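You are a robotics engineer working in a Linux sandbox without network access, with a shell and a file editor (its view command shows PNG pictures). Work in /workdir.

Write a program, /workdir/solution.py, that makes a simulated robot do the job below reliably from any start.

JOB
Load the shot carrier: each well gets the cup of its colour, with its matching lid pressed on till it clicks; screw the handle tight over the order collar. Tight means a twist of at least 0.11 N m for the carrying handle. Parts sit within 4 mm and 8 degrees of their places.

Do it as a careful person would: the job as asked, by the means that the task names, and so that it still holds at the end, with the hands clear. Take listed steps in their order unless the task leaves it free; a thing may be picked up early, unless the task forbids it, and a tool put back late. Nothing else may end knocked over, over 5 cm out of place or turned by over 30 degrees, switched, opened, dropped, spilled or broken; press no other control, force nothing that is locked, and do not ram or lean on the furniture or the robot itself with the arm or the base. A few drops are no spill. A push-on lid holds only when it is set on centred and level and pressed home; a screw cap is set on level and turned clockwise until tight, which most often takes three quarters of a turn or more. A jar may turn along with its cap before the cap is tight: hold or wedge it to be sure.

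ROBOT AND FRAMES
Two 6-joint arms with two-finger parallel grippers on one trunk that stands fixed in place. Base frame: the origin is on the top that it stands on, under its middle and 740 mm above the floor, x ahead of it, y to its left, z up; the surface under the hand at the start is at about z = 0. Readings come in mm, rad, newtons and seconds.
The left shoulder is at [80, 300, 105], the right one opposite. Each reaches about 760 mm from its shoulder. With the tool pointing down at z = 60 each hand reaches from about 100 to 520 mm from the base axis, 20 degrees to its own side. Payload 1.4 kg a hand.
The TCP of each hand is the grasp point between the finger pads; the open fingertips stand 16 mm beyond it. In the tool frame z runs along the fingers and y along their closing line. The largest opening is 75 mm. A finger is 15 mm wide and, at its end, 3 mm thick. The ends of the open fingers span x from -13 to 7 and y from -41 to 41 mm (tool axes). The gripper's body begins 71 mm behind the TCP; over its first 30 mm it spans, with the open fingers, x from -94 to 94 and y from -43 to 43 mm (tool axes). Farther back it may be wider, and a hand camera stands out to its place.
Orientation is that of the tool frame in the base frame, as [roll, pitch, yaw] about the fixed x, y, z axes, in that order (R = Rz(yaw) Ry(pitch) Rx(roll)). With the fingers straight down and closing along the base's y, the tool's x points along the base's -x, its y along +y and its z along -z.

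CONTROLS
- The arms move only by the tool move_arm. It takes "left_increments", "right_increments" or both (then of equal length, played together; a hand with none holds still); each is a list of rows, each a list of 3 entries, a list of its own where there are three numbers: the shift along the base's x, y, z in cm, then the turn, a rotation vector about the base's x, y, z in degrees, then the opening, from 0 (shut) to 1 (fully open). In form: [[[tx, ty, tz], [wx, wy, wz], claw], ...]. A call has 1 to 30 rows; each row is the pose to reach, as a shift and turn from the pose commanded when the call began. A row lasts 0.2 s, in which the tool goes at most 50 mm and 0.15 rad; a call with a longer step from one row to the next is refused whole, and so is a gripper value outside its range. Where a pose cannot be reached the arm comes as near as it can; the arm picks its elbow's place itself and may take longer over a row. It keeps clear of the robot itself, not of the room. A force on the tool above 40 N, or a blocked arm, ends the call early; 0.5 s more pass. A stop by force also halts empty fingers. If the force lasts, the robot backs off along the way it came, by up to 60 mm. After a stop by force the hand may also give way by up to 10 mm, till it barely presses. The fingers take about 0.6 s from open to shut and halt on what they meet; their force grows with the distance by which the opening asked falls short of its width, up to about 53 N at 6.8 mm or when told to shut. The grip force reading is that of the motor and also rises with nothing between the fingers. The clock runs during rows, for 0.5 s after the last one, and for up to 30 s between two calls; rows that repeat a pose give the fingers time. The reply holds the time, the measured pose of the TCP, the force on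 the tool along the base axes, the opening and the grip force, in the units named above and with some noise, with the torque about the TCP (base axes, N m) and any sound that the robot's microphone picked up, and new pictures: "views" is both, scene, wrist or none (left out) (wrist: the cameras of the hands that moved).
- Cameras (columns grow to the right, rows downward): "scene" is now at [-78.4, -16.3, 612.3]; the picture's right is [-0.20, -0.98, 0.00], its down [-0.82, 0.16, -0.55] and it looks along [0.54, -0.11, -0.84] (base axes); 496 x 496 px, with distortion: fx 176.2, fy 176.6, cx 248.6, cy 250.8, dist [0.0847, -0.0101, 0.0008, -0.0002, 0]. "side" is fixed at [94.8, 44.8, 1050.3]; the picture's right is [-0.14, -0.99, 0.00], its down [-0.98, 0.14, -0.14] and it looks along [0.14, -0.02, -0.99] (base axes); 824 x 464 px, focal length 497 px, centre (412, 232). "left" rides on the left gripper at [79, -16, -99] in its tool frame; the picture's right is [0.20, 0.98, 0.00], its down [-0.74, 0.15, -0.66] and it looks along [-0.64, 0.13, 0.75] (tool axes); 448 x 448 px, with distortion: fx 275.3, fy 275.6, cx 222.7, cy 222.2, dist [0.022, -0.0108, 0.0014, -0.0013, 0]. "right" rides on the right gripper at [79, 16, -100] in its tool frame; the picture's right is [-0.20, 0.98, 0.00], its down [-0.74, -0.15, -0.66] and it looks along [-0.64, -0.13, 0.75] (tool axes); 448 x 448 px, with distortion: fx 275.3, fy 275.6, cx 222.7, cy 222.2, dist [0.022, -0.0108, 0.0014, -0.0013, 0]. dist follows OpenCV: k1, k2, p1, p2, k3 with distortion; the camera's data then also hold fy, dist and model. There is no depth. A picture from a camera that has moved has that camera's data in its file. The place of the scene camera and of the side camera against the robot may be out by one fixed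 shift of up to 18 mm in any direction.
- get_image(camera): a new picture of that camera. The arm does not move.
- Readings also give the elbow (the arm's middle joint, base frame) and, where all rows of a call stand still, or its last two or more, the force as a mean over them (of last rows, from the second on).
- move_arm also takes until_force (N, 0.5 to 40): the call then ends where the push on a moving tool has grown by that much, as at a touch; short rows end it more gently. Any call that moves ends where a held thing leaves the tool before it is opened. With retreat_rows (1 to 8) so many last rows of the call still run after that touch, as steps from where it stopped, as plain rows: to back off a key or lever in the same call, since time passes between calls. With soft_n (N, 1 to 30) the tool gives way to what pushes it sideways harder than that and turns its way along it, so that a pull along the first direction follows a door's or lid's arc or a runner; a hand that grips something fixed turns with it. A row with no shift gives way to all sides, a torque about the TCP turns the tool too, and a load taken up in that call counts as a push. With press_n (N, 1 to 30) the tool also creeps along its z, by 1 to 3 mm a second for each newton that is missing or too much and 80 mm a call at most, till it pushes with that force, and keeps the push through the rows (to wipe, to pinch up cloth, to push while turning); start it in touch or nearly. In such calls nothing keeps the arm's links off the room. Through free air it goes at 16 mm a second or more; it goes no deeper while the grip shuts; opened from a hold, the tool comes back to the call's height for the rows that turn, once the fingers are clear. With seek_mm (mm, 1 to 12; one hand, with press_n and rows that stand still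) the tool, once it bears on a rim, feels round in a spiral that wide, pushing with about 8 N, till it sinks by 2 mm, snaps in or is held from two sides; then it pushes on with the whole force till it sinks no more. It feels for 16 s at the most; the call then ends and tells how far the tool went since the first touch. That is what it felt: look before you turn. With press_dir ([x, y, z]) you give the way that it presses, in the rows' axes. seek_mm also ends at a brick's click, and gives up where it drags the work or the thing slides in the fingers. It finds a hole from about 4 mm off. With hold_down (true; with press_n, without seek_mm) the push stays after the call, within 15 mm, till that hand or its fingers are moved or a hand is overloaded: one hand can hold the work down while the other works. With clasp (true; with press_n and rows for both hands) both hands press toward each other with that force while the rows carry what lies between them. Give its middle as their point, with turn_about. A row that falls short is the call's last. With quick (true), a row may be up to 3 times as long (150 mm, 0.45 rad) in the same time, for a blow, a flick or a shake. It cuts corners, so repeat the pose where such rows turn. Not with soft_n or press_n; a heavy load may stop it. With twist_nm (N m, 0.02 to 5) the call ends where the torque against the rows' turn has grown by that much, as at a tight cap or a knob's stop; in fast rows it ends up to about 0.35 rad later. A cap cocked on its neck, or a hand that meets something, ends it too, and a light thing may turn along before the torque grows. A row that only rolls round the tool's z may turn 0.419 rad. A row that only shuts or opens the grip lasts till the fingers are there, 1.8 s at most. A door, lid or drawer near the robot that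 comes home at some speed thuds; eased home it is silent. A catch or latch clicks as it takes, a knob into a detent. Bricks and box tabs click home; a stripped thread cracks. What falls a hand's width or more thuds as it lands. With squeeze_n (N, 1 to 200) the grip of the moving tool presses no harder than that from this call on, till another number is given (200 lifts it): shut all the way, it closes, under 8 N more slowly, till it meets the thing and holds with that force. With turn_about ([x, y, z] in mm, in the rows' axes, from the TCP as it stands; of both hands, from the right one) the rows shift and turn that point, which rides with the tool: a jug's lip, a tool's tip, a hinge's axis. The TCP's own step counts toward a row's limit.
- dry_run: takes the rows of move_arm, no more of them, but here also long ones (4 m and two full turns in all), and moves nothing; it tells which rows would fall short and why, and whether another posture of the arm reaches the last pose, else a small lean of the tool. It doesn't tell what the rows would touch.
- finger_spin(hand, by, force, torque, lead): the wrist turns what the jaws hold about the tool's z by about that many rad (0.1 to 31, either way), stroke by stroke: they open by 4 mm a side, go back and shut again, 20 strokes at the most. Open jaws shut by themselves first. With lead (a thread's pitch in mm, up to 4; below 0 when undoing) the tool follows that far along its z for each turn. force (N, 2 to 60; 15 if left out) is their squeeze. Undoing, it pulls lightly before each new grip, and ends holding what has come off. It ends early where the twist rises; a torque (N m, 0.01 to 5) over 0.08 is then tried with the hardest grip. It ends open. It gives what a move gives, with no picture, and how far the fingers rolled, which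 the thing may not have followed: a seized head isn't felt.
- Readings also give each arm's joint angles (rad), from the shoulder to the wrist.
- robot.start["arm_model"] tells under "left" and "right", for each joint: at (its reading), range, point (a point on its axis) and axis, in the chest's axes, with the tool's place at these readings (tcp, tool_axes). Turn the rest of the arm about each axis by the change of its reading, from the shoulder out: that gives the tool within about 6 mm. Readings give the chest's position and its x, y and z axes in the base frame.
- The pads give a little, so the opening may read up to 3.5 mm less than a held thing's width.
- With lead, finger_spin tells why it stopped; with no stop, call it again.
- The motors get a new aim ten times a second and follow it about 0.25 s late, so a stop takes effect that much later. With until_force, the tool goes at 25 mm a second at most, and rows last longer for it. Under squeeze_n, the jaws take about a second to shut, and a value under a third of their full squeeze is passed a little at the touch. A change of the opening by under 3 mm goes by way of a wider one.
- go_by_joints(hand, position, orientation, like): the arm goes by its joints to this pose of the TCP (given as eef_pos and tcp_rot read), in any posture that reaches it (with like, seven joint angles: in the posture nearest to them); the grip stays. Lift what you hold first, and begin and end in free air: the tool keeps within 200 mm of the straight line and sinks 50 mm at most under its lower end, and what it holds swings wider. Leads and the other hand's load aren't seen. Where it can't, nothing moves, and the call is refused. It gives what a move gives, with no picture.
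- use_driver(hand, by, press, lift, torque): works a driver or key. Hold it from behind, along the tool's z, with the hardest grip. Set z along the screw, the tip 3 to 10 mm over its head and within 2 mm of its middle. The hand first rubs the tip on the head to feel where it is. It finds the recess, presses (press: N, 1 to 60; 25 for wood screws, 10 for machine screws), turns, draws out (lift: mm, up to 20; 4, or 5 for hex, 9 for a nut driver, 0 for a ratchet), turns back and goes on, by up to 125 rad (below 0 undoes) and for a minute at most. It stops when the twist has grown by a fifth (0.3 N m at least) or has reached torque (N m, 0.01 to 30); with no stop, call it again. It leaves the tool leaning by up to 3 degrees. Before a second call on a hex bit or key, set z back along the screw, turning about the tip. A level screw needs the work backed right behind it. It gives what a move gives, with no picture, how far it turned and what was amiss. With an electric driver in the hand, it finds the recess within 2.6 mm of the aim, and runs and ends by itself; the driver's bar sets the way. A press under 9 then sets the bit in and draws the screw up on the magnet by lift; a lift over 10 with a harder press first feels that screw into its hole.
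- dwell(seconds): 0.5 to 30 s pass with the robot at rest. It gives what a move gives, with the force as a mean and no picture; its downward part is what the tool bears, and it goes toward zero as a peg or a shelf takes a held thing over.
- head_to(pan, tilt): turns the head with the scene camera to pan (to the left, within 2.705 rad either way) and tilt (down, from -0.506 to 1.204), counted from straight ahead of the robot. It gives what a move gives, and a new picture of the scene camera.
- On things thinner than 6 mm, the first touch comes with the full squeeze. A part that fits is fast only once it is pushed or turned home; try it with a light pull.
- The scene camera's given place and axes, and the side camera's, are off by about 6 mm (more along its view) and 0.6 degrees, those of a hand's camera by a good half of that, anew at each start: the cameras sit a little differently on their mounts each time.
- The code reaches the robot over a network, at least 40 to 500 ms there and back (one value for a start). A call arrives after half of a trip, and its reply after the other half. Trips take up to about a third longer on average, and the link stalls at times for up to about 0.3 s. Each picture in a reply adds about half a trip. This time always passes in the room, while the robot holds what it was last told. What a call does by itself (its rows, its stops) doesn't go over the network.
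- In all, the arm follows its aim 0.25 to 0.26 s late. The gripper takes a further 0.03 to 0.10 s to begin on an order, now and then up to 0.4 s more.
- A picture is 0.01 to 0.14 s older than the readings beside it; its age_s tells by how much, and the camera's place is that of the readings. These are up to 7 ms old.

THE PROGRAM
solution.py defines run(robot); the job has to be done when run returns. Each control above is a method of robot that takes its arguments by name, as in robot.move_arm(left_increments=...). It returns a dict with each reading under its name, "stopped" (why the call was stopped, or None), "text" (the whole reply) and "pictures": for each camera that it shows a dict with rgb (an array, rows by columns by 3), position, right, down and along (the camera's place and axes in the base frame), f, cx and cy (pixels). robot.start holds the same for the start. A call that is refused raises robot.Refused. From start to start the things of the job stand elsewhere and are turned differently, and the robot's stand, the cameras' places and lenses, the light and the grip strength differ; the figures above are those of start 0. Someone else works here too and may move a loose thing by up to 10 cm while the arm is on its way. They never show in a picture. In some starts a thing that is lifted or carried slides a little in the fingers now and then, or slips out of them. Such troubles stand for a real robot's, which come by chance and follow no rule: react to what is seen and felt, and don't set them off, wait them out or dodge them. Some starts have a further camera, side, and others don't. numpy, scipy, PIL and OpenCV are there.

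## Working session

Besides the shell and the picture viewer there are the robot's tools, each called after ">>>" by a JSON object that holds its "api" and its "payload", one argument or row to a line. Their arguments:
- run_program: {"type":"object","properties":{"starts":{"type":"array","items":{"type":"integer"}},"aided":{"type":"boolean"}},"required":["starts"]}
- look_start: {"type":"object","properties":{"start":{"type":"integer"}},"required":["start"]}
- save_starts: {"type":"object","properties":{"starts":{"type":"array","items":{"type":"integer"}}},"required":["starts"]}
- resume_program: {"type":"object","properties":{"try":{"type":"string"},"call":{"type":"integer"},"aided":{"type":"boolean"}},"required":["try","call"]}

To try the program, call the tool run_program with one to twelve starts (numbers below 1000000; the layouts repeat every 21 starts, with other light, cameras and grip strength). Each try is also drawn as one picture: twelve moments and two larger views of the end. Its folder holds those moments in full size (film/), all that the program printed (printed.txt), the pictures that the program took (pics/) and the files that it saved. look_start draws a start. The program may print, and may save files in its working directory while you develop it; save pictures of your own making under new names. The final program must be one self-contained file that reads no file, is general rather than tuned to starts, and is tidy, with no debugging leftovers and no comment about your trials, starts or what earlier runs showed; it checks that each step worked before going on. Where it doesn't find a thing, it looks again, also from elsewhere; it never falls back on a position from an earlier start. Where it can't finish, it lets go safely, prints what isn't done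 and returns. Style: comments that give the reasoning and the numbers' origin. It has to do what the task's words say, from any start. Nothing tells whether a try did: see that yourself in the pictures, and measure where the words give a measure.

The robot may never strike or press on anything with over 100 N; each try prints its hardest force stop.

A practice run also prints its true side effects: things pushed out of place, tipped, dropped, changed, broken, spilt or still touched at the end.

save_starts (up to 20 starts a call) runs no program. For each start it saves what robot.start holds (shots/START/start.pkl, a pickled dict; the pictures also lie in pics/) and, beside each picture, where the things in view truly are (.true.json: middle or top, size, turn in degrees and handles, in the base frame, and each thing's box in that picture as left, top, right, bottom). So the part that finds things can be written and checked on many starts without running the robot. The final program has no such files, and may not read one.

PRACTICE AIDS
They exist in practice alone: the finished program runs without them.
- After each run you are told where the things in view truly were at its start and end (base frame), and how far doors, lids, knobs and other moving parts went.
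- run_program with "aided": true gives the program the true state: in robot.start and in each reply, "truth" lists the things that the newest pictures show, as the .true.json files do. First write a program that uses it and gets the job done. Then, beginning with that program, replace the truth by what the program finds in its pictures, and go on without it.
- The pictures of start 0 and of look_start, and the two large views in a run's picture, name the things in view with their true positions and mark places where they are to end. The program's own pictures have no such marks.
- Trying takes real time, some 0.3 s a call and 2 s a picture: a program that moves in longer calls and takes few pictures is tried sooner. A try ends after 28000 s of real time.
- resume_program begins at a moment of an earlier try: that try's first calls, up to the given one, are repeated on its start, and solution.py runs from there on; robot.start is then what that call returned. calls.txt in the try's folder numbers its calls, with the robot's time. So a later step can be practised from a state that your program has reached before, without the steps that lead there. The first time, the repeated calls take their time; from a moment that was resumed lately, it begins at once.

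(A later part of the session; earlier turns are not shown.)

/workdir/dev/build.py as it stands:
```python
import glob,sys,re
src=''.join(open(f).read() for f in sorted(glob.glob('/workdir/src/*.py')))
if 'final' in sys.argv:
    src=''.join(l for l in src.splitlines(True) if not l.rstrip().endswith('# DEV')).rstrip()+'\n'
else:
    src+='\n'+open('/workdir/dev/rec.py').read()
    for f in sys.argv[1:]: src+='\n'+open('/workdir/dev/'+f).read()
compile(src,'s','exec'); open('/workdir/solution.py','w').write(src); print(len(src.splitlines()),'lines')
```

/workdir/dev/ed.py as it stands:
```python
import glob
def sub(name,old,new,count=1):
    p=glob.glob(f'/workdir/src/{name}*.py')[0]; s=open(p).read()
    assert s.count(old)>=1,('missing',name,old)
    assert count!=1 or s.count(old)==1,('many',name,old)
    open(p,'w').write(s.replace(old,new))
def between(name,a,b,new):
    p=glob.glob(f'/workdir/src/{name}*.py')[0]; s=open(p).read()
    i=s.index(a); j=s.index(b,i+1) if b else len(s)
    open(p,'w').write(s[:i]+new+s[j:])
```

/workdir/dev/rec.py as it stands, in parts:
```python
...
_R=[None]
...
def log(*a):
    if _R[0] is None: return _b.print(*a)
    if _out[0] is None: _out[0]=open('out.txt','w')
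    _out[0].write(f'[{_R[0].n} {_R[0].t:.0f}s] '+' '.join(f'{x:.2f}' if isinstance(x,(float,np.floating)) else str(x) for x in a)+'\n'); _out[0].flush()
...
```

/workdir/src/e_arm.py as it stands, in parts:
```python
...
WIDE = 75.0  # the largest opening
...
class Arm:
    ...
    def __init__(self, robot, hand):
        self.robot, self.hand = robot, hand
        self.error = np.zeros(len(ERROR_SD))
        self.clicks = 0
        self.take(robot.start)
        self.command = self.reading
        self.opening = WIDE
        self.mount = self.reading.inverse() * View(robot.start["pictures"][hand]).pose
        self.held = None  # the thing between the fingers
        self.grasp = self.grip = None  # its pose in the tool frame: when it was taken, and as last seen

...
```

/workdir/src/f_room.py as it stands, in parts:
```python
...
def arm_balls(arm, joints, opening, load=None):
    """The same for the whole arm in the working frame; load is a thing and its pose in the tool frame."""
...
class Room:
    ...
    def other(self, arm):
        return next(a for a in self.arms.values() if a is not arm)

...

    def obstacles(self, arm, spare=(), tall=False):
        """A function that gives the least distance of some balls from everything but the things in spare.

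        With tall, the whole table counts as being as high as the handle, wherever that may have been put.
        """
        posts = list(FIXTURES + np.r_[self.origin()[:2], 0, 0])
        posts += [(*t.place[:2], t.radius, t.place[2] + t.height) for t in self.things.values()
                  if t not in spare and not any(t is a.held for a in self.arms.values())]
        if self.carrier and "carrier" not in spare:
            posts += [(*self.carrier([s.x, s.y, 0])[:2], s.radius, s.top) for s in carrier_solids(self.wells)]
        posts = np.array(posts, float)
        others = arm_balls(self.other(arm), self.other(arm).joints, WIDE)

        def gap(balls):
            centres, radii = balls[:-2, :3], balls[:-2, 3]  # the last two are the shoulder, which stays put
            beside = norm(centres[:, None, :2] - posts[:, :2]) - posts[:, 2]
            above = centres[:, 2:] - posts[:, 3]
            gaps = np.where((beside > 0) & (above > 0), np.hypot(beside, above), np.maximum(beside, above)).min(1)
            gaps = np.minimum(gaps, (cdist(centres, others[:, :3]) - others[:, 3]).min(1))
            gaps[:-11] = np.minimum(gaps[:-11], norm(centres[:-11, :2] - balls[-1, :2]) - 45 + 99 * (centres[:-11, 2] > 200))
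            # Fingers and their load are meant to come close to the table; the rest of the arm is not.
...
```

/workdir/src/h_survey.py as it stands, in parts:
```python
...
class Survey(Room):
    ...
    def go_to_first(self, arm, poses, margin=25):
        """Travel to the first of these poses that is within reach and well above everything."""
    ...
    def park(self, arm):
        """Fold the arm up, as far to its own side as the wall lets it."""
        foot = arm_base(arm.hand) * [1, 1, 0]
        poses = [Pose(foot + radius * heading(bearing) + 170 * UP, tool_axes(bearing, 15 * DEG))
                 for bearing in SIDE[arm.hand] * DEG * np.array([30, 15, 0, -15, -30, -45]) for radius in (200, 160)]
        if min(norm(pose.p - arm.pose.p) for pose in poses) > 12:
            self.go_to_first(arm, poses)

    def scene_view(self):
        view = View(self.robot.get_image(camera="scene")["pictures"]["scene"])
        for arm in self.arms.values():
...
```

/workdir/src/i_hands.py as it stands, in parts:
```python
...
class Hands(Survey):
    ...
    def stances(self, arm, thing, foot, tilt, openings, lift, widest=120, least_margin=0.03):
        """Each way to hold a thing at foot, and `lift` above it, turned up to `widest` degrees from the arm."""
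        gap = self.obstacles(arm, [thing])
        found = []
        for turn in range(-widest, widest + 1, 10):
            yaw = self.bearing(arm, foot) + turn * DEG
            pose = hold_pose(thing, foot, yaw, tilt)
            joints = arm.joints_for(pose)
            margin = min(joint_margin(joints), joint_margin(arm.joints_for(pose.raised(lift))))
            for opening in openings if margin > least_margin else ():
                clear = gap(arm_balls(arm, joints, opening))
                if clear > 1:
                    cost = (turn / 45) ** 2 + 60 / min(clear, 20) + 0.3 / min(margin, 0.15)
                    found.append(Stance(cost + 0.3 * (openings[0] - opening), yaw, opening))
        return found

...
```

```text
let go yellow cup 
   settle right [0. 0. 0.] [-0. -0.  0. -0. -0. -0.]
   settle right [0. 0. 0.] [-0. -0.  0. -0. -0. -0.]
let go red cup 
   settle right [0. 0. 0.] [-0. -0.  0. -0. -0.  0.]
   settle right [0. 0. 0.] [-0. -0.  0. -0. -0.  0.]
let go green cup 
   settle right [0. 0. 0.] [-0.  0.  0. -0. -0.  0.]
   settle right [0. 0. 0.] [-0. -0.  0. -0. -0.  0.]
let go yellow lid 
   settle right [-0.  0.  0.] [-0. -0.  0. -0. -0. -0.]
   settle right [ 0. -0.  0.] [-0. -0.  0. -0. -0.  0.]
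let go red lid 
   settle right [0. 0. 0.] [-0. -0.  0.  0. -0. -0.]
   settle right [ 0. -0.  0.] [-0. -0.  0. -0. -0. -0.]
let go green lid 
   settle right [0. 0. 0.] [-0. -0.  0. -0. -0. -0.]
   settle right [0. 0. 0.] [-0.  0. -0.  0. -0. -0.]
let go handle 
10 r15/27 r15/13 r35/18 r25/15 r15/18 r15/18 r15/18 r30/16 -70..70 r200 r200 891 4.8s
   settle right [0. 0. 0.] [-0. -0.  0. -0. -0. -0.]
   settle right [0. 0. 0.] [ 0. -0.  0. -0.  0. -0.]
let go collar 
   settle right [0. 0. 0.] [-0.  0.  0.  0. -0. -0.]
   settle right [0. 0. 0.] [-0. -0.  0. -0. -0. -0.]
let go yellow cup 
   settle right [ 0. -0.  0.] [-0. -0.  0. -0. -0. -0.]
   settle right [0. 0. 0.] [-0.  0. -0.  0. -0. -0.]
let go red cup 
   settle right [ 0. -0.  0.] [-0. -0.  0. -0. -0. -0.]
   settle right [ 0. -0.  0.] [-0. -0.  0. -0. -0. -0.]
let go green cup 
   settle right [0. 0. 0.] [-0. -0.  0. -0. -0. -0.]
   settle right [0. 0. 0.] [-0. -0.  0. -0. -0. -0.]
let go yellow lid 
   settle right [0. 0. 0.] [-0. -0.  0. -0. -0. -0.]
   settle right [ 0. -0.  0.] [ 0. -0.  0. -0.  0.  0.]
let go red lid 
   settle right [0. 0. 0.] [-0. -0.  0. -0. -0.  0.]
   settle right [0. 0. 0.] [-0.  0. -0.  0. -0. -0.]
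let go handle 
11 r20/28 r10/13 r15/13 r25/15 r15/18 r15/18 NONE-green lid r25/14 -70..70 r200 r200 801 3.9s
   settle right [0. 0. 0.] [ 0.  0. -0.  0.  0.  0.]
   settle right [0. 0. 0.] [ 0. -0.  0. -0.  0.  0.]
let go collar 
   settle right [-0.  0.  0.] [-0. -0.  0.  0. -0. -0.]
   settle right [0. 0. 0.] [-0. -0.  0. -0. -0. -0.]
let go yellow cup 
   settle right [0. 0. 0.] [ 0. -0.  0. -0.  0.  0.]
   settle right [0. 0. 0.] [ 0. -0.  0. -0.  0. -0.]
let go red cup 
   settle right [0. 0. 0.] [ 0. -0.  0. -0.  0.  0.]
   settle right [ 0. -0.  0.] [ 0. -0.  0. -0.  0. -0.]
let go green cup 
   settle right [0. 0. 0.] [-0. -0.  0. -0. -0.  0.]
   settle right [0. 0. 0.] [-0. -0.  0. -0. -0. -0.]
let go yellow lid 
   settle right [0. 0. 0.] [ 0. -0.  0.  0.  0.  0.]
   settle right [0. 0. 0.] [-0. -0.  0. -0. -0. -0.]
let go red lid 
   settle right [0. 0. 0.] [-0. -0.  0. -0. -0. -0.]
   settle right [0. 0. 0.] [-0. -0.  0. -0. -0. -0.]
let go green lid 
   settle right [0. 0. 0.] [-0.  0.  0.  0. -0. -0.]
   settle right [0. 0. 0.] [-0.  0. -0.  0. -0. -0.]
let go handle 
12 r25/27 r15/15 r15/13 r25/15 r15/18 r15/19 r15/18 r15/13 -70..70 r200 r200 985 5.1s
   settle right [0. 0. 0.] [-0.  0.  0.  0. -0. -0.]
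   settle right [0. 0. 0.] [-0.  0. -0.  0. -0. -0.]
let go collar 
   settle right [ 0. -0.  0.] [ 0.  0.  0.  0.  0. -0.]
   settle right [0. 0. 0.] [ 0.  0. -0.  0.  0. -0.]
let go red cup 
   settle right [0. 0. 0.] [-0. -0.  0.  0. -0. -0.]
   settle right [0. 0. 0.] [-0.  0. -0.  0. -0.  0.]
let go green cup 
   settle right [0. 0. 0.] [-0. -0.  0. -0. -0. -0.]
   settle right [0. 0. 0.] [-0. -0.  0. -0. -0. -0.]
let go yellow lid 
   settle right [0. 0. 0.] [-0. -0. -0.  0. -0. -0.]
   settle right [ 0. -0.  0.] [-0.  0.  0. -0. -0. -0.]
let go red lid 
   settle right [0. 0. 0.] [-0. -0.  0. -0. -0.  0.]
   settle right [0. 0. 0.] [-0. -0.  0. -0. -0. -0.]
let go green lid 
   settle right [0. 0. 0.] [-0. -0.  0. -0. -0. -0.]
   settle right [0. 0. 0.] [-0.  0. -0.  0. -0. -0.]
let go handle 
13 r25/28 NONE-yellow cup r25/15 r20/14 r15/18 r25/19 r15/18 r30/17 -60..60 r200 r200 924 4.6s
   settle right [0. 0. 0.] [-0. -0.  0. -0. -0.  0.]
   settle right [0. 0. 0.] [-0. -0.  0. -0. -0. -0.]
let go collar 
   settle right [0. 0. 0.] [-0. -0.  0. -0. -0. -0.]
   settle right [0. 0. 0.] [-0. -0.  0. -0. -0. -0.]
let go yellow cup 
   settle right [0. 0. 0.] [-0. -0.  0. -0. -0. -0.]
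   settle right [0. 0. 0.] [-0. -0.  0. -0. -0. -0.]
let go red cup 
   settle right [0. 0. 0.] [-0. -0.  0. -0. -0. -0.]
   settle right [0. 0. 0.] [-0.  0.  0. -0. -0. -0.]
let go green cup 
   settle right [0. 0. 0.] [-0. -0.  0.  0. -0. -0.]
   settle right [0. 0. 0.] [-0. -0.  0. -0. -0. -0.]
let go yellow lid 
   settle right [0. 0. 0.] [-0. -0.  0. -0. -0. -0.]
   settle right [0. 0. 0.] [-0. -0.  0. -0. -0. -0.]
let go red lid 
   settle right [0. 0. 0.] [-0. -0.  0. -0. -0. -0.]
   settle right [0. 0. 0.] [-0. -0.  0. -0. -0.  0.]
let go green lid 
   settle right [0. 0. 0.] [-0. -0.  0. -0. -0. -0.]
   settle right [ 0. -0.  0.] [-0.  0. -0.  0. -0. -0.]
let go handle 
14 r25/27 r30/17 r15/13 r30/16 r25/20 r15/18 r25/20 r35/21 -60..60 r200 r200 941 4.8s
   settle right [0. 0. 0.] [ 0.  0.  0.  0. -0. -0.]
   settle right [ 0. -0.  0.] [ 0.  0. -0.  0.  0.  0.]
let go collar 
   settle right [0. 0. 0.] [-0. -0.  0. -0. -0. -0.]
   settle right [0. 0. 0.] [ 0.  0.  0. -0.  0. -0.]
let go yellow cup 
   settle right [0. 0. 0.] [-0.  0.  0. -0. -0. -0.]
   settle right [0. 0. 0.] [-0. -0.  0.  0. -0. -0.]
let go red cup 
   settle right [0. 0. 0.] [-0. -0.  0. -0. -0. -0.]
   settle right [ 0. -0.  0.] [-0. -0.  0. -0. -0. -0.]
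let go green cup 
   settle right [-0.  0.  0.] [-0. -0.  0. -0. -0. -0.]
   settle right [0. 0. 0.] [-0.  0.  0.  0. -0. -0.]
let go yellow lid 
   settle right [ 0. -0.  0.] [-0. -0.  0. -0. -0. -0.]
   settle right [ 0. -0.  0.] [-0. -0.  0. -0. -0. -0.]
let go red lid 
   settle right [0. 0. 0.] [-0. -0.  0. -0. -0. -0.]
   settle right [0. 0. 0.] [-0. -0.  0. -0. -0. -0.]
let go green lid 
   settle right [0. 0. 0.] [-0. -0.  0. -0. -0.  0.]
   settle right [ 0. -0.  0.] [-0.  0. -0.  0. -0. -0.]
let go handle 
15 r20/27 r50/34 r10/13 r30/16 r25/19 r15/18 r20/19 r30/19 -60..60 r200 r200 930 4.9s
   settle right [0. 0. 0.] [ 0. -0.  0. -0.  0.  0.]
   settle right [0. 0. 0.] [ 0. -0.  0. -0.  0. -0.]
let go collar 
   settle right [0. 0. 0.] [ 0. -0.  0. -0.  0.  0.]
   settle right [ 0. -0.  0.] [0. 0. 0. 0. 0. 0.]
let go yellow cup 
   settle right [0. 0. 0.] [-0. -0.  0. -0.  0. -0.]
   settle right [0. 0. 0.] [ 0. -0.  0. -0.  0.  0.]
let go red cup 
   settle right [0. 0. 0.] [-0. -0.  0. -0. -0.  0.]
   settle right [0. 0. 0.] [-0.  0.  0.  0. -0. -0.]
let go green cup 
   settle right [0. 0. 0.] [-0.  0.  0.  0. -0. -0.]
   settle right [0. 0. 0.] [-0.  0.  0.  0. -0. -0.]
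let go yellow lid 
   settle right [0. 0. 0.] [-0.  0.  0. -0. -0. -0.]
   settle right [0. 0. 0.] [-0. -0.  0. -0. -0. -0.]
let go red lid 
   settle right [0. 0. 0.] [-0. -0.  0. -0.  0. -0.]
   settle right [0. 0. 0.] [-0. -0.  0. -0. -0. -0.]
let go green lid 
   settle right [0. 0. 0.] [-0. -0.  0. -0. -0. -0.]
   settle right [0. 0. 0.] [-0.  0. -0.  0. -0. -0.]
let go handle 
16 r15/28 r45/27 r25/16 r20/14 r15/18 r15/18 r15/22 r25/15 -70..70 r200 r200 956 4.7s
   settle right [ 0. -0.  0.] [-0. -0.  0. -0. -0. -0.]
   settle right [0. 0. 0.] [-0. -0.  0.  0. -0. -0.]
let go collar 
   settle right [0. 0. 0.] [-0.  0. -0.  0. -0. -0.]
   settle right [ 0. -0.  0.] [-0. -0.  0. -0. -0. -0.]
let go yellow cup 
   settle left [-0.  0.  0.] [ 0. -0.  0. -0.  0. -0.]
   settle left [0. 0. 0.] [-0. -0.  0. -0. -0. -0.]
let go red cup 
   settle left [0. 0. 0.] [ 0. -0.  0. -0.  0. -0.]
   settle left [0. 0. 0.] [ 0. -0.  0. -0.  0.  0.]
let go green cup 
   settle left [0. 0. 0.] [0. 0. 0. 0. 0. 0.]
   settle left [0. 0. 0.] [ 0.  0.  0.  0. -0.  0.]
let go yellow lid 
17 r25/27 r50/31 l20/14 l10/13 l35/23 NONE-red lid NONE-green lid NONE-handle r200 r200 699 4.6s
   settle left [ 0. -0.  0.] [ 0.  0. -0.  0.  0.  0.]
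   settle left [ 0. -0.  0.] [ 0. -0.  0.  0.  0. -0.]
let go collar 
   settle left [0. 0. 0.] [-0.  0.  0.  0. -0.  0.]
   settle left [0. 0. 0.] [ 0.  0.  0.  0.  0. -0.]
let go yellow cup 
   settle left [0. 0. 0.] [ 0.  0. -0.  0.  0.  0.]
   settle left [0. 0. 0.] [ 0. -0.  0. -0.  0.  0.]
let go red cup 
   settle left [-0.  0.  0.] [ 0. -0.  0.  0.  0.  0.]
   settle left [0. 0. 0.] [ 0. -0.  0. -0.  0. -0.]
let go green cup 
   settle left [0. 0. 0.] [ 0. -0.  0. -0.  0.  0.]
   settle left [0. 0. 0.] [-0. -0.  0. -0. -0. -0.]
let go red lid 
   settle left [0. 0. 0.] [-0. -0.  0. -0. -0. -0.]
   settle left [-0.  0.  0.] [-0. -0.  0. -0. -0. -0.]
let go green lid 
   settle left [0. 0. 0.] [-0. -0.  0. -0. -0.  0.]
   settle left [0. 0. 0.] [ 0. -0.  0. -0.  0. -0.]
let go handle 
18 l25/27 l10/14 l5/15 l10/13 NONE-yellow lid l15/18 l15/18 l50/29 -70..70 r200 r200 900 4.9s
   settle right [ 0. -0.  0.] [-0. -0.  0. -0. -0. -0.]
   settle right [ 0. -0.  0.] [-0. -0.  0. -0. -0. -0.]
let go collar 
   settle right [0. 0. 0.] [-0.  0.  0.  0. -0. -0.]
   settle right [ 0. -0.  0.] [-0.  0.  0. -0. -0. -0.]
let go red cup 
   settle right [0. 0. 0.] [-0. -0.  0.  0. -0.  0.]
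   settle right [ 0. -0.  0.] [-0.  0.  0.  0. -0. -0.]
let go green cup 
   settle right [0. 0. 0.] [-0.  0.  0.  0. -0. -0.]
   settle right [0. 0. 0.] [-0.  0. -0.  0. -0.  0.]
let go yellow lid 
   settle right [0. 0. 0.] [-0.  0.  0.  0. -0. -0.]
   settle right [0. 0. 0.] [-0.  0.  0.  0. -0. -0.]
let go red lid 
   settle right [-0.  0.  0.] [-0. -0.  0. -0. -0. -0.]
   settle right [-0. -0.  0.] [-0. -0.  0. -0. -0. -0.]
let go green lid 
   settle right [0. 0. 0.] [-0.  0.  0. -0. -0. -0.]
   settle right [ 0. -0.  0.] [-0.  0. -0.  0. -0. -0.]
let go handle 
19 r25/27 NONE-yellow cup r50/29 r40/21 r15/18 r20/18 r15/18 r25/15 -60..60 r200 r200 832 4.6s
   settle left [0. 0. 0.] [ 0. -0.  0. -0.  0.  0.]
   settle left [0. 0. 0.] [-0. -0.  0. -0. -0.  0.]
let go collar 
   settle left [0. 0. 0.] [ 0. -0.  0. -0.  0.  0.]
   settle left [ 0. -0.  0.] [ 0. -0.  0. -0.  0. -0.]
let go yellow cup 
   settle left [0. 0. 0.] [ 0. -0.  0. -0. -0. -0.]
   settle left [0. 0. 0.] [-0. -0.  0. -0. -0. -0.]
let go red cup 
   settle left [0. 0. 0.] [-0. -0.  0. -0. -0. -0.]
   settle left [0. 0. 0.] [-0. -0.  0. -0. -0. -0.]
let go green cup 
   settle left [0. 0. 0.] [ 0. -0.  0. -0. -0. -0.]
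   settle left [0. 0. 0.] [ 0. -0.  0. -0.  0. -0.]
let go yellow lid 
   settle left [0. 0. 0.] [ 0.  0.  0. -0.  0.  0.]
   settle left [0. 0. 0.] [-0.  0. -0.  0. -0.  0.]
let go red lid 
   settle left [0. 0. 0.] [-0. -0.  0. -0. -0. -0.]
   settle left [0. 0. 0.] [-0. -0.  0. -0. -0. -0.]
let go handle 
20 l25/27 l20/14 l35/21 l10/14 l35/23 l35/23 NONE-green lid l25/15 -60..60 r200 r200 852 4.9s
```

```bash
cd /workdir/dev; python3 - <<'E'
from ed import *
s=open('rec.py').read()
s=s.replace("if _R[0] is None: return _b.print(*a)","if _R[0] is None: return _b.print(*a) if __import__('os').environ.get('V') else None")
open('rec.py','w').write(s)
sub('f_','def obstacles(self, arm, spare=(), tall=False):','def obstacles(self, arm, spare=(), tall=False, later=False):')
sub('f_','''wherever that may have been put.
''','''wherever that may have been put.
        With later, the other arm counts as parked.
''')
sub('f_','''        others = arm_balls(self.other(arm), self.other(arm).joints, WIDE)
''','''        other = self.other(arm)
        others = arm_balls(other, other.parked if later else other.joints, WIDE)
''')
sub('f_','''if self.carrier and "carrier" not in spare:''','if self.carrier:')
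sub('e_','''        self.opening = WIDE
        self.mount''','''        self.opening = WIDE
        self.parked = self.joints
        self.mount''')
sub('h_','''            self.go_to_first(arm, poses)

''','''            self.go_to_first(arm, poses)
        arm.parked = arm.joints

''')
sub('i_','gap = self.obstacles(arm, [thing])','gap = self.obstacles(arm, [thing], later=True)')
E
python3 t19.py 2>&1 | cut -c1-200 | head -30
```

```text
0 r20/29 r30/16 r10/13 r10/13 r15/18 r25/19 r15/18 r25/14 -70..70 r200 r200 947 5.4s
1 r20/29 NONE-yellow cup r20/14 l40/21 r20/18 l35/26 r15/18 l35/21 -50..50 r200 r200 1008 5.3s
2 r20/27 l30/16 l15/13 r10/13 r15/20 r10/18 r20/18 l35/21 -50..50 r200 r200 1078 6.3s
3 r25/27 l10/13 l10/13 l15/13 l15/18 r15/18 r15/18 r15/13 -70..70 r200 r200 934 5.7s
4 r20/27 r25/15 r10/13 r25/16 r20/18 r20/18 r35/25 r30/17 -70..70 r200 r200 905 4.7s
5 r20/27 r20/14 r20/14 l20/16 r15/18 r15/18 l20/18 r25/14 -70..70 r200 r200 1067 6.0s
6 r20/28 l10/13 l10/13 l10/14 r15/18 r15/18 r15/18 l20/13 -70..70 r200 r200 1072 5.7s
7 l20/27 l10/13 l10/13 l15/13 r25/20 r15/18 l15/18 l35/18 -70..70 r200 r200 1057 6.2s
8 l15/27 l15/13 l10/13 l15/13 l15/18 l15/18 l15/18 l30/17 -70..70 r200 r200 954 5.7s
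9 NONE-collar r10/13 l10/13 l10/13 r25/20 r15/18 r25/19 l20/13 -70..70 r200 r200 1004 5.5s
10 r15/27 r15/13 l10/13 l20/13 r15/18 l15/18 r15/18 r30/16 -70..70 r200 r200 1037 6.0s
11 r20/28 r10/13 r15/13 r25/15 r15/18 r15/18 NONE-green lid r25/14 -70..70 r200 r200 801 4.1s
12 r25/27 r15/15 r15/13 l15/13 r15/18 r15/19 r15/18 r15/13 -70..70 r200 r200 1045 5.7s
13 r25/28 l15/13 l15/13 r20/14 l15/18 r25/19 r15/18 l30/16 -70..70 r200 r200 1216 6.7s
14 r25/27 l20/14 r15/13 r30/16 l25/19 r15/18 r25/20 r35/21 -60..60 r200 r200 1098 5.9s
15 r20/27 l15/13 r10/13 l25/15 l15/18 r15/18 r20/19 r30/19 -60..60 r200 r200 1065 6.2s
16 r15/28 l20/14 r25/16 r20/14 r15/18 r15/18 r15/22 r25/15 -70..70 r200 r200 1018 5.6s
17 r25/27 l20/14 l20/14 l10/13 r15/18 r15/18 r15/18 r15/13 -70..70 r200 r200 1059 6.3s
18 l25/27 l10/14 l5/15 l10/13 r35/25 l15/18 l15/18 l50/29 -70..70 r200 r200 1104 6.2s
19 r25/27 l30/18 l15/13 l20/14 r15/18 l15/18 r15/18 r25/15 -60..60 r200 r200 1108 7.4s
20 l25/27 l20/14 r20/13 l10/14 r15/18 r15/19 r15/18 l25/15 -60..60 r200 r200 1071 6.7s
```

```bash
cd /workdir/dev; python3 build.py
```

```text
1565 lines
```

>>> {"api": "run_program", "payload": {
  "starts": [2,5,8,12],
  "aided": true
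}}

```text
start 2: the program ran to its end; ended at 755 s after 316 calls; force stops 0; side effects: none; picture: runs/015_start2/film.png
truly, at the start (base frame, mm): shot carrier middle [402.0, -62.0, 25.0], turned -76.0 degrees; green shot cup middle [183.0, -126.0, 26.0], turned 92.0 degrees; yellow shot cup middle [398.0, 135.0, 26.0], turned 12.0 degrees; red shot cup middle [336.0, 215.0, 26.0], turned -108.0 degrees; order collar middle [413.0, -248.0, 10.0], turned -150.0 degrees; green shot lid middle [274.0, 133.0, 6.0], turned -95.0 degrees; yellow shot lid middle [226.0, -233.0, 6.0], turned -86.0 degrees; red shot lid middle [254.0, -338.0, 6.0], turned 111.0 degrees; carrying handle middle [143.0, -219.0, 52.0], turned -147.0 degrees; blue shot cup middle [420.0, 230.0, 26.0], turned -90.0 degrees; blue shot lid middle [400.0, -330.0, 6.0], turned -90.0 degrees; leaflet middle [630.0, 2.0, 133.0], turned -89.0 degrees
truly, at the end (base frame, mm): shot carrier middle [402.0, -62.0, 25.0], turned -76.0 degrees; green shot cup middle [387.0, -110.0, 42.0], turned 68.0 degrees; yellow shot cup middle [451.0, -49.0, 42.0], turned -3.0 degrees; red shot cup middle [366.0, -26.0, 42.0], turned -138.0 degrees; order collar middle [402.0, -62.0, 26.0], turned -103.0 degrees; green shot lid middle [274.0, 133.0, 6.0], turned -95.0 degrees; yellow shot lid middle [226.0, -233.0, 6.0], turned -86.0 degrees; red shot lid middle [254.0, -338.0, 6.0], turned 111.0 degrees; carrying handle middle [143.0, -219.0, 52.0], turned -147.0 degrees; leaflet middle [630.0, 2.0, 133.0], turned -89.0 degrees; blue shot cup middle [420.0, 230.0, 26.0], turned -90.0 degrees; blue shot lid middle [400.0, -330.0, 6.0], turned -90.0 degrees
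CRASH Failed(Failed('the yellow cup is nowhere to be seen'))

start 5: the program ran to its end; ended at 1178 s after 495 calls; force stops 0; side effects: none; picture: runs/015_start5/film.png
truly, at the start (base frame, mm): shot carrier middle [409.0, -107.0, 25.0], turned -175.0 degrees; green shot cup middle [203.0, 260.0, 26.0], turned -137.0 degrees; yellow shot cup middle [372.0, 101.0, 26.0], turned -25.0 degrees; red shot cup middle [279.0, 159.0, 26.0], turned -108.0 degrees; order collar middle [313.0, -285.0, 10.0], turned 11.0 degrees; green shot lid middle [492.0, 99.0, 6.0], turned -19.0 degrees; yellow shot lid middle [268.0, -162.0, 6.0], turned 174.0 degrees; red shot lid middle [475.0, -363.0, 6.0], turned 89.0 degrees; carrying handle middle [299.0, -428.0, 52.0], turned -15.0 degrees; blue shot cup middle [420.0, 230.0, 26.0], turned -90.0 degrees; blue shot lid middle [400.0, -330.0, 6.0], turned -90.0 degrees; leaflet middle [660.0, -72.0, 133.0], turned -92.0 degrees
truly, at the end (base frame, mm): shot carrier middle [411.0, -106.0, 25.0], turned 176.0 degrees; green shot cup middle [369.0, -78.0, 42.0], turned 140.0 degrees; yellow shot cup middle [407.0, -155.0, 42.0], turned -61.0 degrees; red shot cup middle [455.0, -84.0, 42.0], turned -150.0 degrees; order collar middle [411.0, -106.0, 26.0], turned 65.0 degrees; green shot lid middle [369.0, -78.0, 66.0], turned -52.0 degrees; yellow shot lid middle [407.0, -155.0, 66.0], turned 155.0 degrees; red shot lid middle [455.0, -84.0, 66.0], turned 120.0 degrees; carrying handle middle [411.0, -106.0, 88.0], turned 68.0 degrees; blue shot lid middle [400.0, -330.0, 6.0], turned -90.0 degrees; blue shot cup middle [420.0, 230.0, 26.0], turned -90.0 degrees

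start 8: the program ran to its end; ended at 914 s after 380 calls; force stops 0; side effects: none; picture: runs/015_start8/film.png
truly, at the start (base frame, mm): shot carrier middle [439.0, 121.0, 25.0], turned -49.0 degrees; green shot cup middle [327.0, 36.0, 26.0], turned -6.0 degrees; yellow shot cup middle [320.0, 230.0, 26.0], turned 175.0 degrees; red shot cup middle [423.0, 347.0, 26.0], turned 84.0 degrees; order collar middle [332.0, -88.0, 10.0], turned 16.0 degrees; green shot lid middle [230.0, -84.0, 6.0], turned -111.0 degrees; yellow shot lid middle [202.0, 137.0, 6.0], turned -136.0 degrees; red shot lid middle [110.0, 99.0, 6.0], turned -64.0 degrees; carrying handle middle [51.0, -136.0, 52.0], turned -106.0 degrees; blue shot lid middle [191.0, -163.0, 6.0], turned -135.0 degrees; blue shot cup middle [601.0, 219.0, 26.0], turned -135.0 degrees; leaflet middle [566.0, -117.0, 133.0], turned -138.0 degrees
truly, at the end (base frame, mm): shot carrier middle [439.0, 121.0, 25.0], turned -49.0 degrees; green shot cup middle [447.0, 72.0, 42.0], turned 13.0 degrees; yellow shot cup middle [475.0, 154.0, 42.0], turned 170.0 degrees; red shot cup middle [390.0, 137.0, 42.0], turned 50.0 degrees; order collar middle [439.0, 121.0, 26.0], turned 65.0 degrees; green shot lid middle [447.0, 72.0, 66.0], turned -76.0 degrees; yellow shot lid middle [475.0, 154.0, 66.0], turned -107.0 degrees; red shot lid middle [390.0, 137.0, 66.0], turned -24.0 degrees; carrying handle middle [51.0, -136.0, 52.0], turned -106.0 degrees; blue shot lid middle [191.0, -163.0, 6.0], turned -135.0 degrees; blue shot cup middle [601.0, 219.0, 26.0], turned -135.0 degrees; leaflet middle [566.0, -117.0, 133.0], turned -138.0 degrees
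CRASH Failed(Failed('the handle is not where it was'))

start 12: the program ran to its end; ended at 831 s after 399 calls; force stops 0; side effects: none; picture: runs/015_start12/film.png
truly, at the start (base frame, mm): shot carrier middle [325.0, -108.0, 25.0], turned 178.0 degrees; green shot cup middle [412.0, 89.0, 26.0], turned -117.0 degrees; yellow shot cup middle [90.0, -63.0, 26.0], turned -27.0 degrees; red shot cup middle [146.0, 157.0, 26.0], turned -168.0 degrees; order collar middle [460.0, -175.0, 10.0], turned -156.0 degrees; green shot lid middle [247.0, -425.0, 6.0], turned 130.0 degrees; yellow shot lid middle [418.0, -422.0, 6.0], turned -115.0 degrees; red shot lid middle [135.0, -180.0, 6.0], turned -169.0 degrees; carrying handle middle [252.0, 74.0, 52.0], turned 53.0 degrees; blue shot cup middle [370.0, 230.0, 26.0], turned -90.0 degrees; blue shot lid middle [350.0, -330.0, 6.0], turned -90.0 degrees; leaflet middle [609.0, -40.0, 133.0], turned -90.0 degrees
truly, at the end (base frame, mm): shot carrier middle [324.0, -106.0, 25.0], turned 176.0 degrees; green shot cup middle [282.0, -79.0, 42.0], turned -147.0 degrees; yellow shot cup middle [320.0, -157.0, 42.0], turned -134.0 degrees; red shot cup middle [369.0, -85.0, 42.0], turned 145.0 degrees; order collar middle [325.0, -106.0, 26.0], turned -140.0 degrees; green shot lid middle [282.0, -79.0, 66.0], turned -144.0 degrees; yellow shot lid middle [320.0, -157.0, 66.0], turned -70.0 degrees; red shot lid middle [369.0, -85.0, 66.0], turned -156.0 degrees; carrying handle middle [324.0, -106.0, 88.0], turned 67.0 degrees; blue shot lid middle [350.0, -330.0, 6.0], turned -90.0 degrees; blue shot cup middle [370.0, 230.0, 26.0], turned -90.0 degrees
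```

```bash
cd /workdir/dev; ./o 15 | grep -E "==|found|seek|stray|FAILED|seated|slid|search|calibrated|moved|DONE|!" | grep -vE "found.* (0.9|1\.)" | cut -c1-130
```

```text
== /workdir/runs/015_start12/out.txt
[21 44s] calibrated left [1.5 0.8 0.9 1.8 2.1 2.2 0.4] [-0.14 -0.05 0.24 -0.26 -0.6 -1.37 0.92 -0.26 0.15 0.28 0.89 -0.47 -0.25 1.
[45 92s] calibrated right [2.7 2.2 2.4 3.9 1.2 3.1 1.2] [-0.36 0.16 0.36 0.82 0.2 0.26 0.03 -0.63 0.61 0.46 0.02 -0.37 -0.88 1.51 
[55 108s] found yellow lid [414. -420. 0.] 0.88 T[-1 1 0] t0
[55 108s] found green cup [413. 93. 0.] 0.79 T[2 -1 0] t0
[55 108s] found red cup [146. 167. 0.] 0.75 T[5 -2 0] t0
[55 108s] found blue cup [374. 232. 0.] 0.68 T[3 2 0] t0
[61 128s] seek green cup False 3 [414. 92. 0.] 0.93 T[2 0 0] t0
[69 151s] seek red cup False 3 [147. 168. 0.] 0.81 T[4 -3 0] t0
[89 199s] seated? collar 0.96 66 [0.3 -0.3 0.6] T[1 0 -1] t0
[108 248s] seated? yellow cup 0.93 136 [0.9 0.3 -0.7] T[0 0 -1] t0
[127 295s] seated? red cup 0.86 125 [0.9 0.3 -1. ] T[0 0 -1] t0
[151 356s] seated? green cup 0.90 134 [-0.1 0.2 -0.1] T[-1 1 1] t0
[173 412s] ! move_arm {heard: snap}
[177 419s] seated? yellow lid 0.92 70 [-0.7 -0.4 -0.2] T[-1 -1 0] t0
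[197 468s] ! move_arm {heard: snap}
[201 474s] seated? red lid 0.91 69 [0. -0.2 -0.2] T[0 -1 0] t0
[219 522s] ! move_arm {heard: snap}
[223 528s] seated? green lid 0.93 71 [-0.6 -0.5 0.4] T[0 0 0] t0
[395 821s] seated? handle 0.84 106 [0.4 -0.2 -1.1] T[0 0 0] t0
[399 831s] DONE
== /workdir/runs/015_start2/out.txt
[20 43s] calibrated left [1.9 0.8 0.7 2.5 2.3 2. 1.1] [-0.66 0.15 0.15 0.42 0.07 0.33 0.54 -0.53 -0.14 -0.34 0.24 -0.95 0.12 0.2 -
[44 91s] calibrated right [1.4 0.6 0.7 1.8 0.8 1.4 1.2] [0.62 0.03 0.07 -0.28 0.45 0.32 -0.09 0.24 0.1 -0.14 0.67 -0.32 0.37 0.43 
[54 108s] found handle [21. 314. 0.] 0.85 T[125 -535 0] t0
[54 108s] found red cup [328. 219. 0.] 0.84 T[-2 -1 0] t0
[54 108s] found yellow cup [390. 140. 0.] 0.83 T[0 0 0] t0
[54 108s] found blue cup [410. 234. 0.] 0.72 T[0 1 0] t0
[76 165s] seated? collar 0.94 64 [0.5 0.1 0.3] T[0 0 0] t0
[96 216s] seated? red cup 0.96 143 [0.2 -0.2 -0.2] T[-1 0 0] t0
[118 274s] seated? green cup 0.84 123 [0.5 0.1 -0.9] T[-1 0 0] t0
[145 341s] seated? yellow cup 0.83 120 [3.6 -1.7 -2. ] T[1 1 -1] t0
[154 368s] seated? yellow cup 1.00 57 [2.9 5.8 -4.5] T[0 1 1] t0
[154 368s] seated? yellow cup 1.00 56 [6. 3.6 -5.2] T[0 1 0] t0
[154 368s] seated? yellow cup 0.98 57 [6.3 -0.1 -4.8] T[0 1 0] t0
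[154 368s] FAILED the yellow cup is not in its seat
[160 385s] seek yellow cup False 3 [448. -43. 16.] 0.00 T[0 1 0] t0
[180 428s] seek yellow cup True 12 [483. -21. 0.] 0.30 T[-35 -20 16] t0
[186 445s] seek yellow cup False 15 [483. -23. 0.] 0.28 T[-35 -19 16] t0
[193 463s] seek yellow cup False 18 [483. -24. 0.] 0.27 T[-35 -18 16] t0
[193 463s] FAILED the yellow cup is nowhere to be seen
[200 481s] seek yellow cup False 3 [483. -23. 0.] 0.00 T[-35 -19 16] t0
[221 526s] seek yellow cup True 12 [483. -24. 0.] 0.29 T[-35 -18 16] t0
[227 542s] seek yellow cup False 15 [483. -24. 0.] 0.27 T[-35 -18 16] t0
[234 560s] seek yellow cup False 18 [483. -24. 0.] 0.26 T[-35 -18 16] t0
[234 560s] FAILED the yellow cup is nowhere to be seen
[241 578s] seek yellow cup False 3 [483. -24. 0.] 0.00 T[-35 -18 16] t0
[262 623s] seek yellow cup True 12 [483. -22. 0.] 0.29 T[-35 -20 16] t0
[268 640s] seek yellow cup False 15 [483. -23. 0.] 0.27 T[-35 -19 16] t0
[275 658s] seek yellow cup False 18 [483. -23. 0.] 0.26 T[-35 -19 16] t0
[275 658s] FAILED the yellow cup is nowhere to be seen
[282 676s] seek yellow cup False 3 [483. -22. 0.] 0.00 T[-35 -20 16] t0
[303 720s] seek yellow cup True 12 [483. -23. 0.] 0.29 T[-35 -19 16] t0
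[309 737s] seek yellow cup False 15 [483. -23. 0.] 0.27 T[-35 -19 16] t0
[316 755s] seek yellow cup False 18 [483. -24. 0.] 0.26 T[-35 -18 16] t0
[316 755s] FAILED the yellow cup is nowhere to be seen
== /workdir/runs/015_start5/out.txt
[21 48s] calibrated left [1.7 0.6 1. 3.2 1.9 2.3 0.8] [0.52 -0.01 0.14 -0.05 -0.39 -1.35 0.8 -0.29 2.04 0.35 0.49 -0.44 1.13 1.06 
[45 100s] calibrated right [2.7 1.4 1.5 1.2 0.8 1. 1.4] [-0.83 0.05 0.14 -0.18 -0.2 0.14 -0.26 -0.12 0.87 0.53 0.41 -0.37 -0.34 0.
[55 118s] found yellow cup [403. 100. 0.] 0.86 T[2 -1 0] t0
[55 118s] found red lid [486. -371. 0.] 0.83 T[2 2 0] t0
[55 118s] found red cup [315. 160. 0.] 0.80 T[0 1 0] t0
[55 118s] found green cup [242. 266. 0.] 0.70 T[1 -1 0] t0
[55 118s] found blue cup [458. 224. 0.] 0.70 T[0 2 0] t0
[61 140s] seek red cup False 3 [313. 158. 0.] 0.99 T[1 3 0] t0
[69 164s] seek green cup False 3 [242. 272. 0.] 0.89 T[0 -7 0] t0
[92 225s] seated? collar 0.96 67 [0.5 0.4 0.3] T[1 1 0] t0
[104 256s] slid 0.60 0.87
[113 278s] seated? yellow cup 0.90 131 [0.2 -0. -0.5] T[0 0 0] t0
[115 286s] FAILED the red cup is not where it was
[124 315s] seek red cup False 3 [313. 158. 0.] 1.00 T[1 3 0] t0
[128 334s] FAILED the red cup is not where it was
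[137 363s] seek red cup False 3 [313. 158. 0.] 0.99 T[1 3 0] t0
[161 431s] seated? red cup 0.81 114 [1.1 1.2 -1.4] T[-1 1 -1] t0
[189 508s] seated? green cup 0.91 135 [0. 0.1 -0.3] T[-1 1 0] t0
[211 569s] ! move_arm {heard: snap}
[215 577s] seated? yellow lid 0.92 72 [-1. -0.2 0.3] T[0 0 0] t0
[236 632s] ! move_arm {heard: snap}
[240 640s] seated? red lid 0.94 72 [-0.2 -0.4 -0.4] T[0 0 -1] t0
[257 688s] FAILED the left arm does not reach [389. -86. 93.]
[270 724s] seek green lid False 3 [512. 88. 0.] 1.16 T[2 0 0] t0
[298 793s] ! move_arm {heard: snap}
[302 801s] seated? green lid 0.91 70 [-0.3 0.8 0.5] T[0 1 0] t0
[491 1168s] seated? handle 0.77 99 [0.2 0.2 -0.7] T[0 0 1] t0
[495 1178s] DONE
== /workdir/runs/015_start8/out.txt
[20 44s] calibrated left [1.8 1.6 0.8 1.9 1.7 1.3 1.1] [0. 0.06 0.12 0.17 -0.65 -0. 0.47 -0.05 0.59 0.12 0.42 -0.79 1.24 0.72 0.31
[45 98s] calibrated right [1.7 1. 0.6 2.1 1.4 2.6 1.2] [-0.39 0.12 0.06 -0.25 -0.31 -0.11 -0.17 -0.36 -0.19 0.16 0.16 -0.46 1.51 -
[55 116s] found yellow cup [323. 225. 0.] 0.84 T[1 2 0] t0
[55 116s] found blue cup [602. 212. 0.] 0.78 T[2 2 0] t0
[55 116s] found red cup [427. 340. 0.] 0.74 T[1 4 0] t0
[61 135s] seek red cup False 3 [429. 344. 0.] 0.98 T[-1 0 0] t0
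[80 188s] seated? collar 0.97 69 [-0.4 0.4 0.7] T[0 0 0] t0
[100 236s] seated? yellow cup 0.92 135 [1.3 -0. -1. ] T[-1 0 0] t0
[118 281s] seated? red cup 0.92 137 [0.4 -0.2 -0.7] T[-2 0 1] t0
[136 322s] seated? green cup 0.94 140 [1.3 -0.5 -2.1] T[-1 0 0] t0
[165 396s] ! move_arm {heard: snap}
[169 404s] seated? yellow lid 0.95 73 [-0. 0.1 -0.6] T[-1 0 0] t0
[191 461s] ! move_arm {heard: snap}
[195 469s] seated? red lid 0.95 73 [-1.5 0.3 0.8] T[-2 -1 1] t0
[216 524s] ! move_arm {heard: snap}
[220 532s] seated? green lid 0.94 73 [-0.3 0.1 -0.1] T[-1 0 0] t0
[220 532s] FAILED no arm can take the handle to the carrier
[225 558s] seek handle False 1 [43. -139. 0.] 1.00 T[8 3 0] t0
[244 596s] seek handle True 10 [43. -143. 0.] 0.88 T[8 7 0] t0
[246 609s] ! move_arm {left hand out of reach, approached as far as the arm can: "row 20 (row 20: the arm would meet the robots bo
[251 623s] ! move_arm {left hand out of reach, approached as far as the arm can: row 2 (row 2: joint 4 at its end (1 is at the sho
[252 624s] seek handle False 13 [24. 323. 0.] 0.72 T[27 -459 0] t0
[254 632s] ! move_arm {left hand out of reach, approached as far as the arm can: row 8 (row 8: joint 4 at its end (1 is at the sho
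[257 644s] seek handle False 14 [24. 476. 0.] 0.63 T[27 -611 0] t0
[257 644s] FAILED the handle is nowhere to be seen
[263 669s] seek handle False 1 [463. 542. 0.] 0.57 T[-412 -677 0] t0
[285 719s] seek handle True 10 [44. -144. 0.] 0.69 T[7 8 0] t0
[287 723s] ! move_arm {left hand out of reach, approached as far as the arm can: row 4 (row 4: joint 4 at its end (1 is at the sho
[288 724s] ! move_arm {left hand out of reach, approached as far as the arm can: row 1 (row 1: joint 4 at its end (1 is at the sho
[290 727s] ! move_arm {left hand out of reach, approached as far as the arm can: row 4 (row 4: joint 4 at its end (1 is at the sho
[291 728s] ! move_arm {left hand out of reach, approached as far as the arm can: row 2 (row 2: joint 4 at its end (1 is at the sho
[293 730s] ! move_arm {left hand out of reach, approached as far as the arm can: row 3 (row 3: joint 4 at its end (1 is at the sho
[294 732s] ! move_arm {left hand out of reach, approached as far as the arm can: row 7 (row 7: joint 4 at its end (1 is at the sho
[295 733s] seek handle False 13 [44. -144. 0.] 0.69 T[7 8 0] t0
[296 736s] ! move_arm {left hand out of reach, approached as far as the arm can: row 4 (row 4: joint 4 at its end (1 is at the sho
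[297 737s] FAILED the handle is not where it was
[299 746s] ! move_arm {left hand out of reach, approached as far as the arm can: "row 8 (row 8: the arm cant take that pose from t
[300 748s] ! move_arm {left hand out of reach, approached as far as the arm can: "row 3 (row 3: the arm cant take that pose from t
[302 754s] ! move_arm {left hand out of reach, approached as far as the arm can: row 4 (row 4: joint 4 at its end (1 is at the sho
[304 757s] ! move_arm {left hand out of reach, approached as far as the arm can: row 3 (row 3: joint 4 at its end (1 is at the sho
[306 759s] ! move_arm {left hand out of reach, approached as far as the arm can: row 3 (row 3: joint 4 at its end (1 is at the sho
[307 760s] seek handle False 3 [711. 56. 0.] 0.48 T[-660 -191 0] t0
[312 772s] ! move_arm {left hand out of reach, approached as far as the arm can: row 6 (row 6: joint 4 at its end (1 is at the sho
[314 774s] ! move_arm {left hand out of reach, approached as far as the arm can: row 2 (row 2: joint 4 at its end (1 is at the sho
[327 797s] seek handle True 12 [44. -143. 0.] 1.02 T[7 8 0] t0
[330 808s] ! move_arm {left hand out of reach, approached as far as the arm can: row 7 (row 7: joint 4 at its end (1 is at the sho
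[332 812s] ! move_arm {left hand out of reach, approached as far as the arm can: row 7 (row 7: joint 4 at its end (1 is at the sho
[333 813s] ! move_arm {left hand out of reach, approached as far as the arm can: row 2 (row 2: joint 4 at its end (1 is at the sho
[335 815s] ! move_arm {left hand out of reach, approached as far as the arm can: row 3 (row 3: joint 4 at its end (1 is at the sho
[336 816s] seek handle False 15 [44. -143. 0.] 1.02 T[7 8 0] t0
[337 818s] ! move_arm {left hand out of reach, approached as far as the arm can: row 1 (row 1: joint 4 at its end (1 is at the sho
[338 819s] FAILED the handle is not where it was
[339 826s] ! move_arm {left hand out of reach, approached as far as the arm can: row 24 (row 24: the arm is stretched; short by 5 
[340 827s] ! move_arm {left hand out of reach, approached as far as the arm can: row 1 (row 1: the arm is stretched; short by 21 m
[341 829s] ! move_arm {left hand out of reach, approached as far as the arm can: row 3 (row 3: the arm is stretched; short by 6 mm
[348 852s] seek handle False 3 [626. 624. 0.] 0.42 T[-575 -759 0] t0
[351 859s] ! move_arm {left hand out of reach, approached as far as the arm can: row 6 (row 6: the arm is stretched; short by 14 m
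[353 861s] ! move_arm {left hand out of reach, approached as far as the arm can: row 2 (row 2: the arm is stretched; short by 9 mm
[355 863s] ! move_arm {left hand out of reach, approached as far as the arm can: row 2 (row 2: the arm is stretched; short by 11 m
[368 886s] seek handle True 12 [43. -143. 0.] 1.02 T[8 7 0] t0
[371 899s] ! move_arm {left hand out of reach, approached as far as the arm can: row 19 (row 19: joint 4 at its end (1 is at the s
[372 900s] ! move_arm {left hand out of reach, approached as far as the arm can: row 1 (row 1: joint 4 at its end (1 is at the sho
[374 903s] ! move_arm {left hand out of reach, approached as far as the arm can: row 6 (row 6: joint 4 at its end (1 is at the sho
[377 910s] ! move_arm {left hand out of reach, approached as far as the arm can: row 7 (row 7: joint 4 at its end (1 is at the sho
[378 911s] seek handle False 15 [43. -143. 0.] 1.02 T[8 7 0] t0
[379 913s] ! move_arm {left hand out of reach, approached as far as the arm can: row 2 (row 2: joint 4 at its end (1 is at the sho
[380 914s] FAILED the handle is not where it was
```

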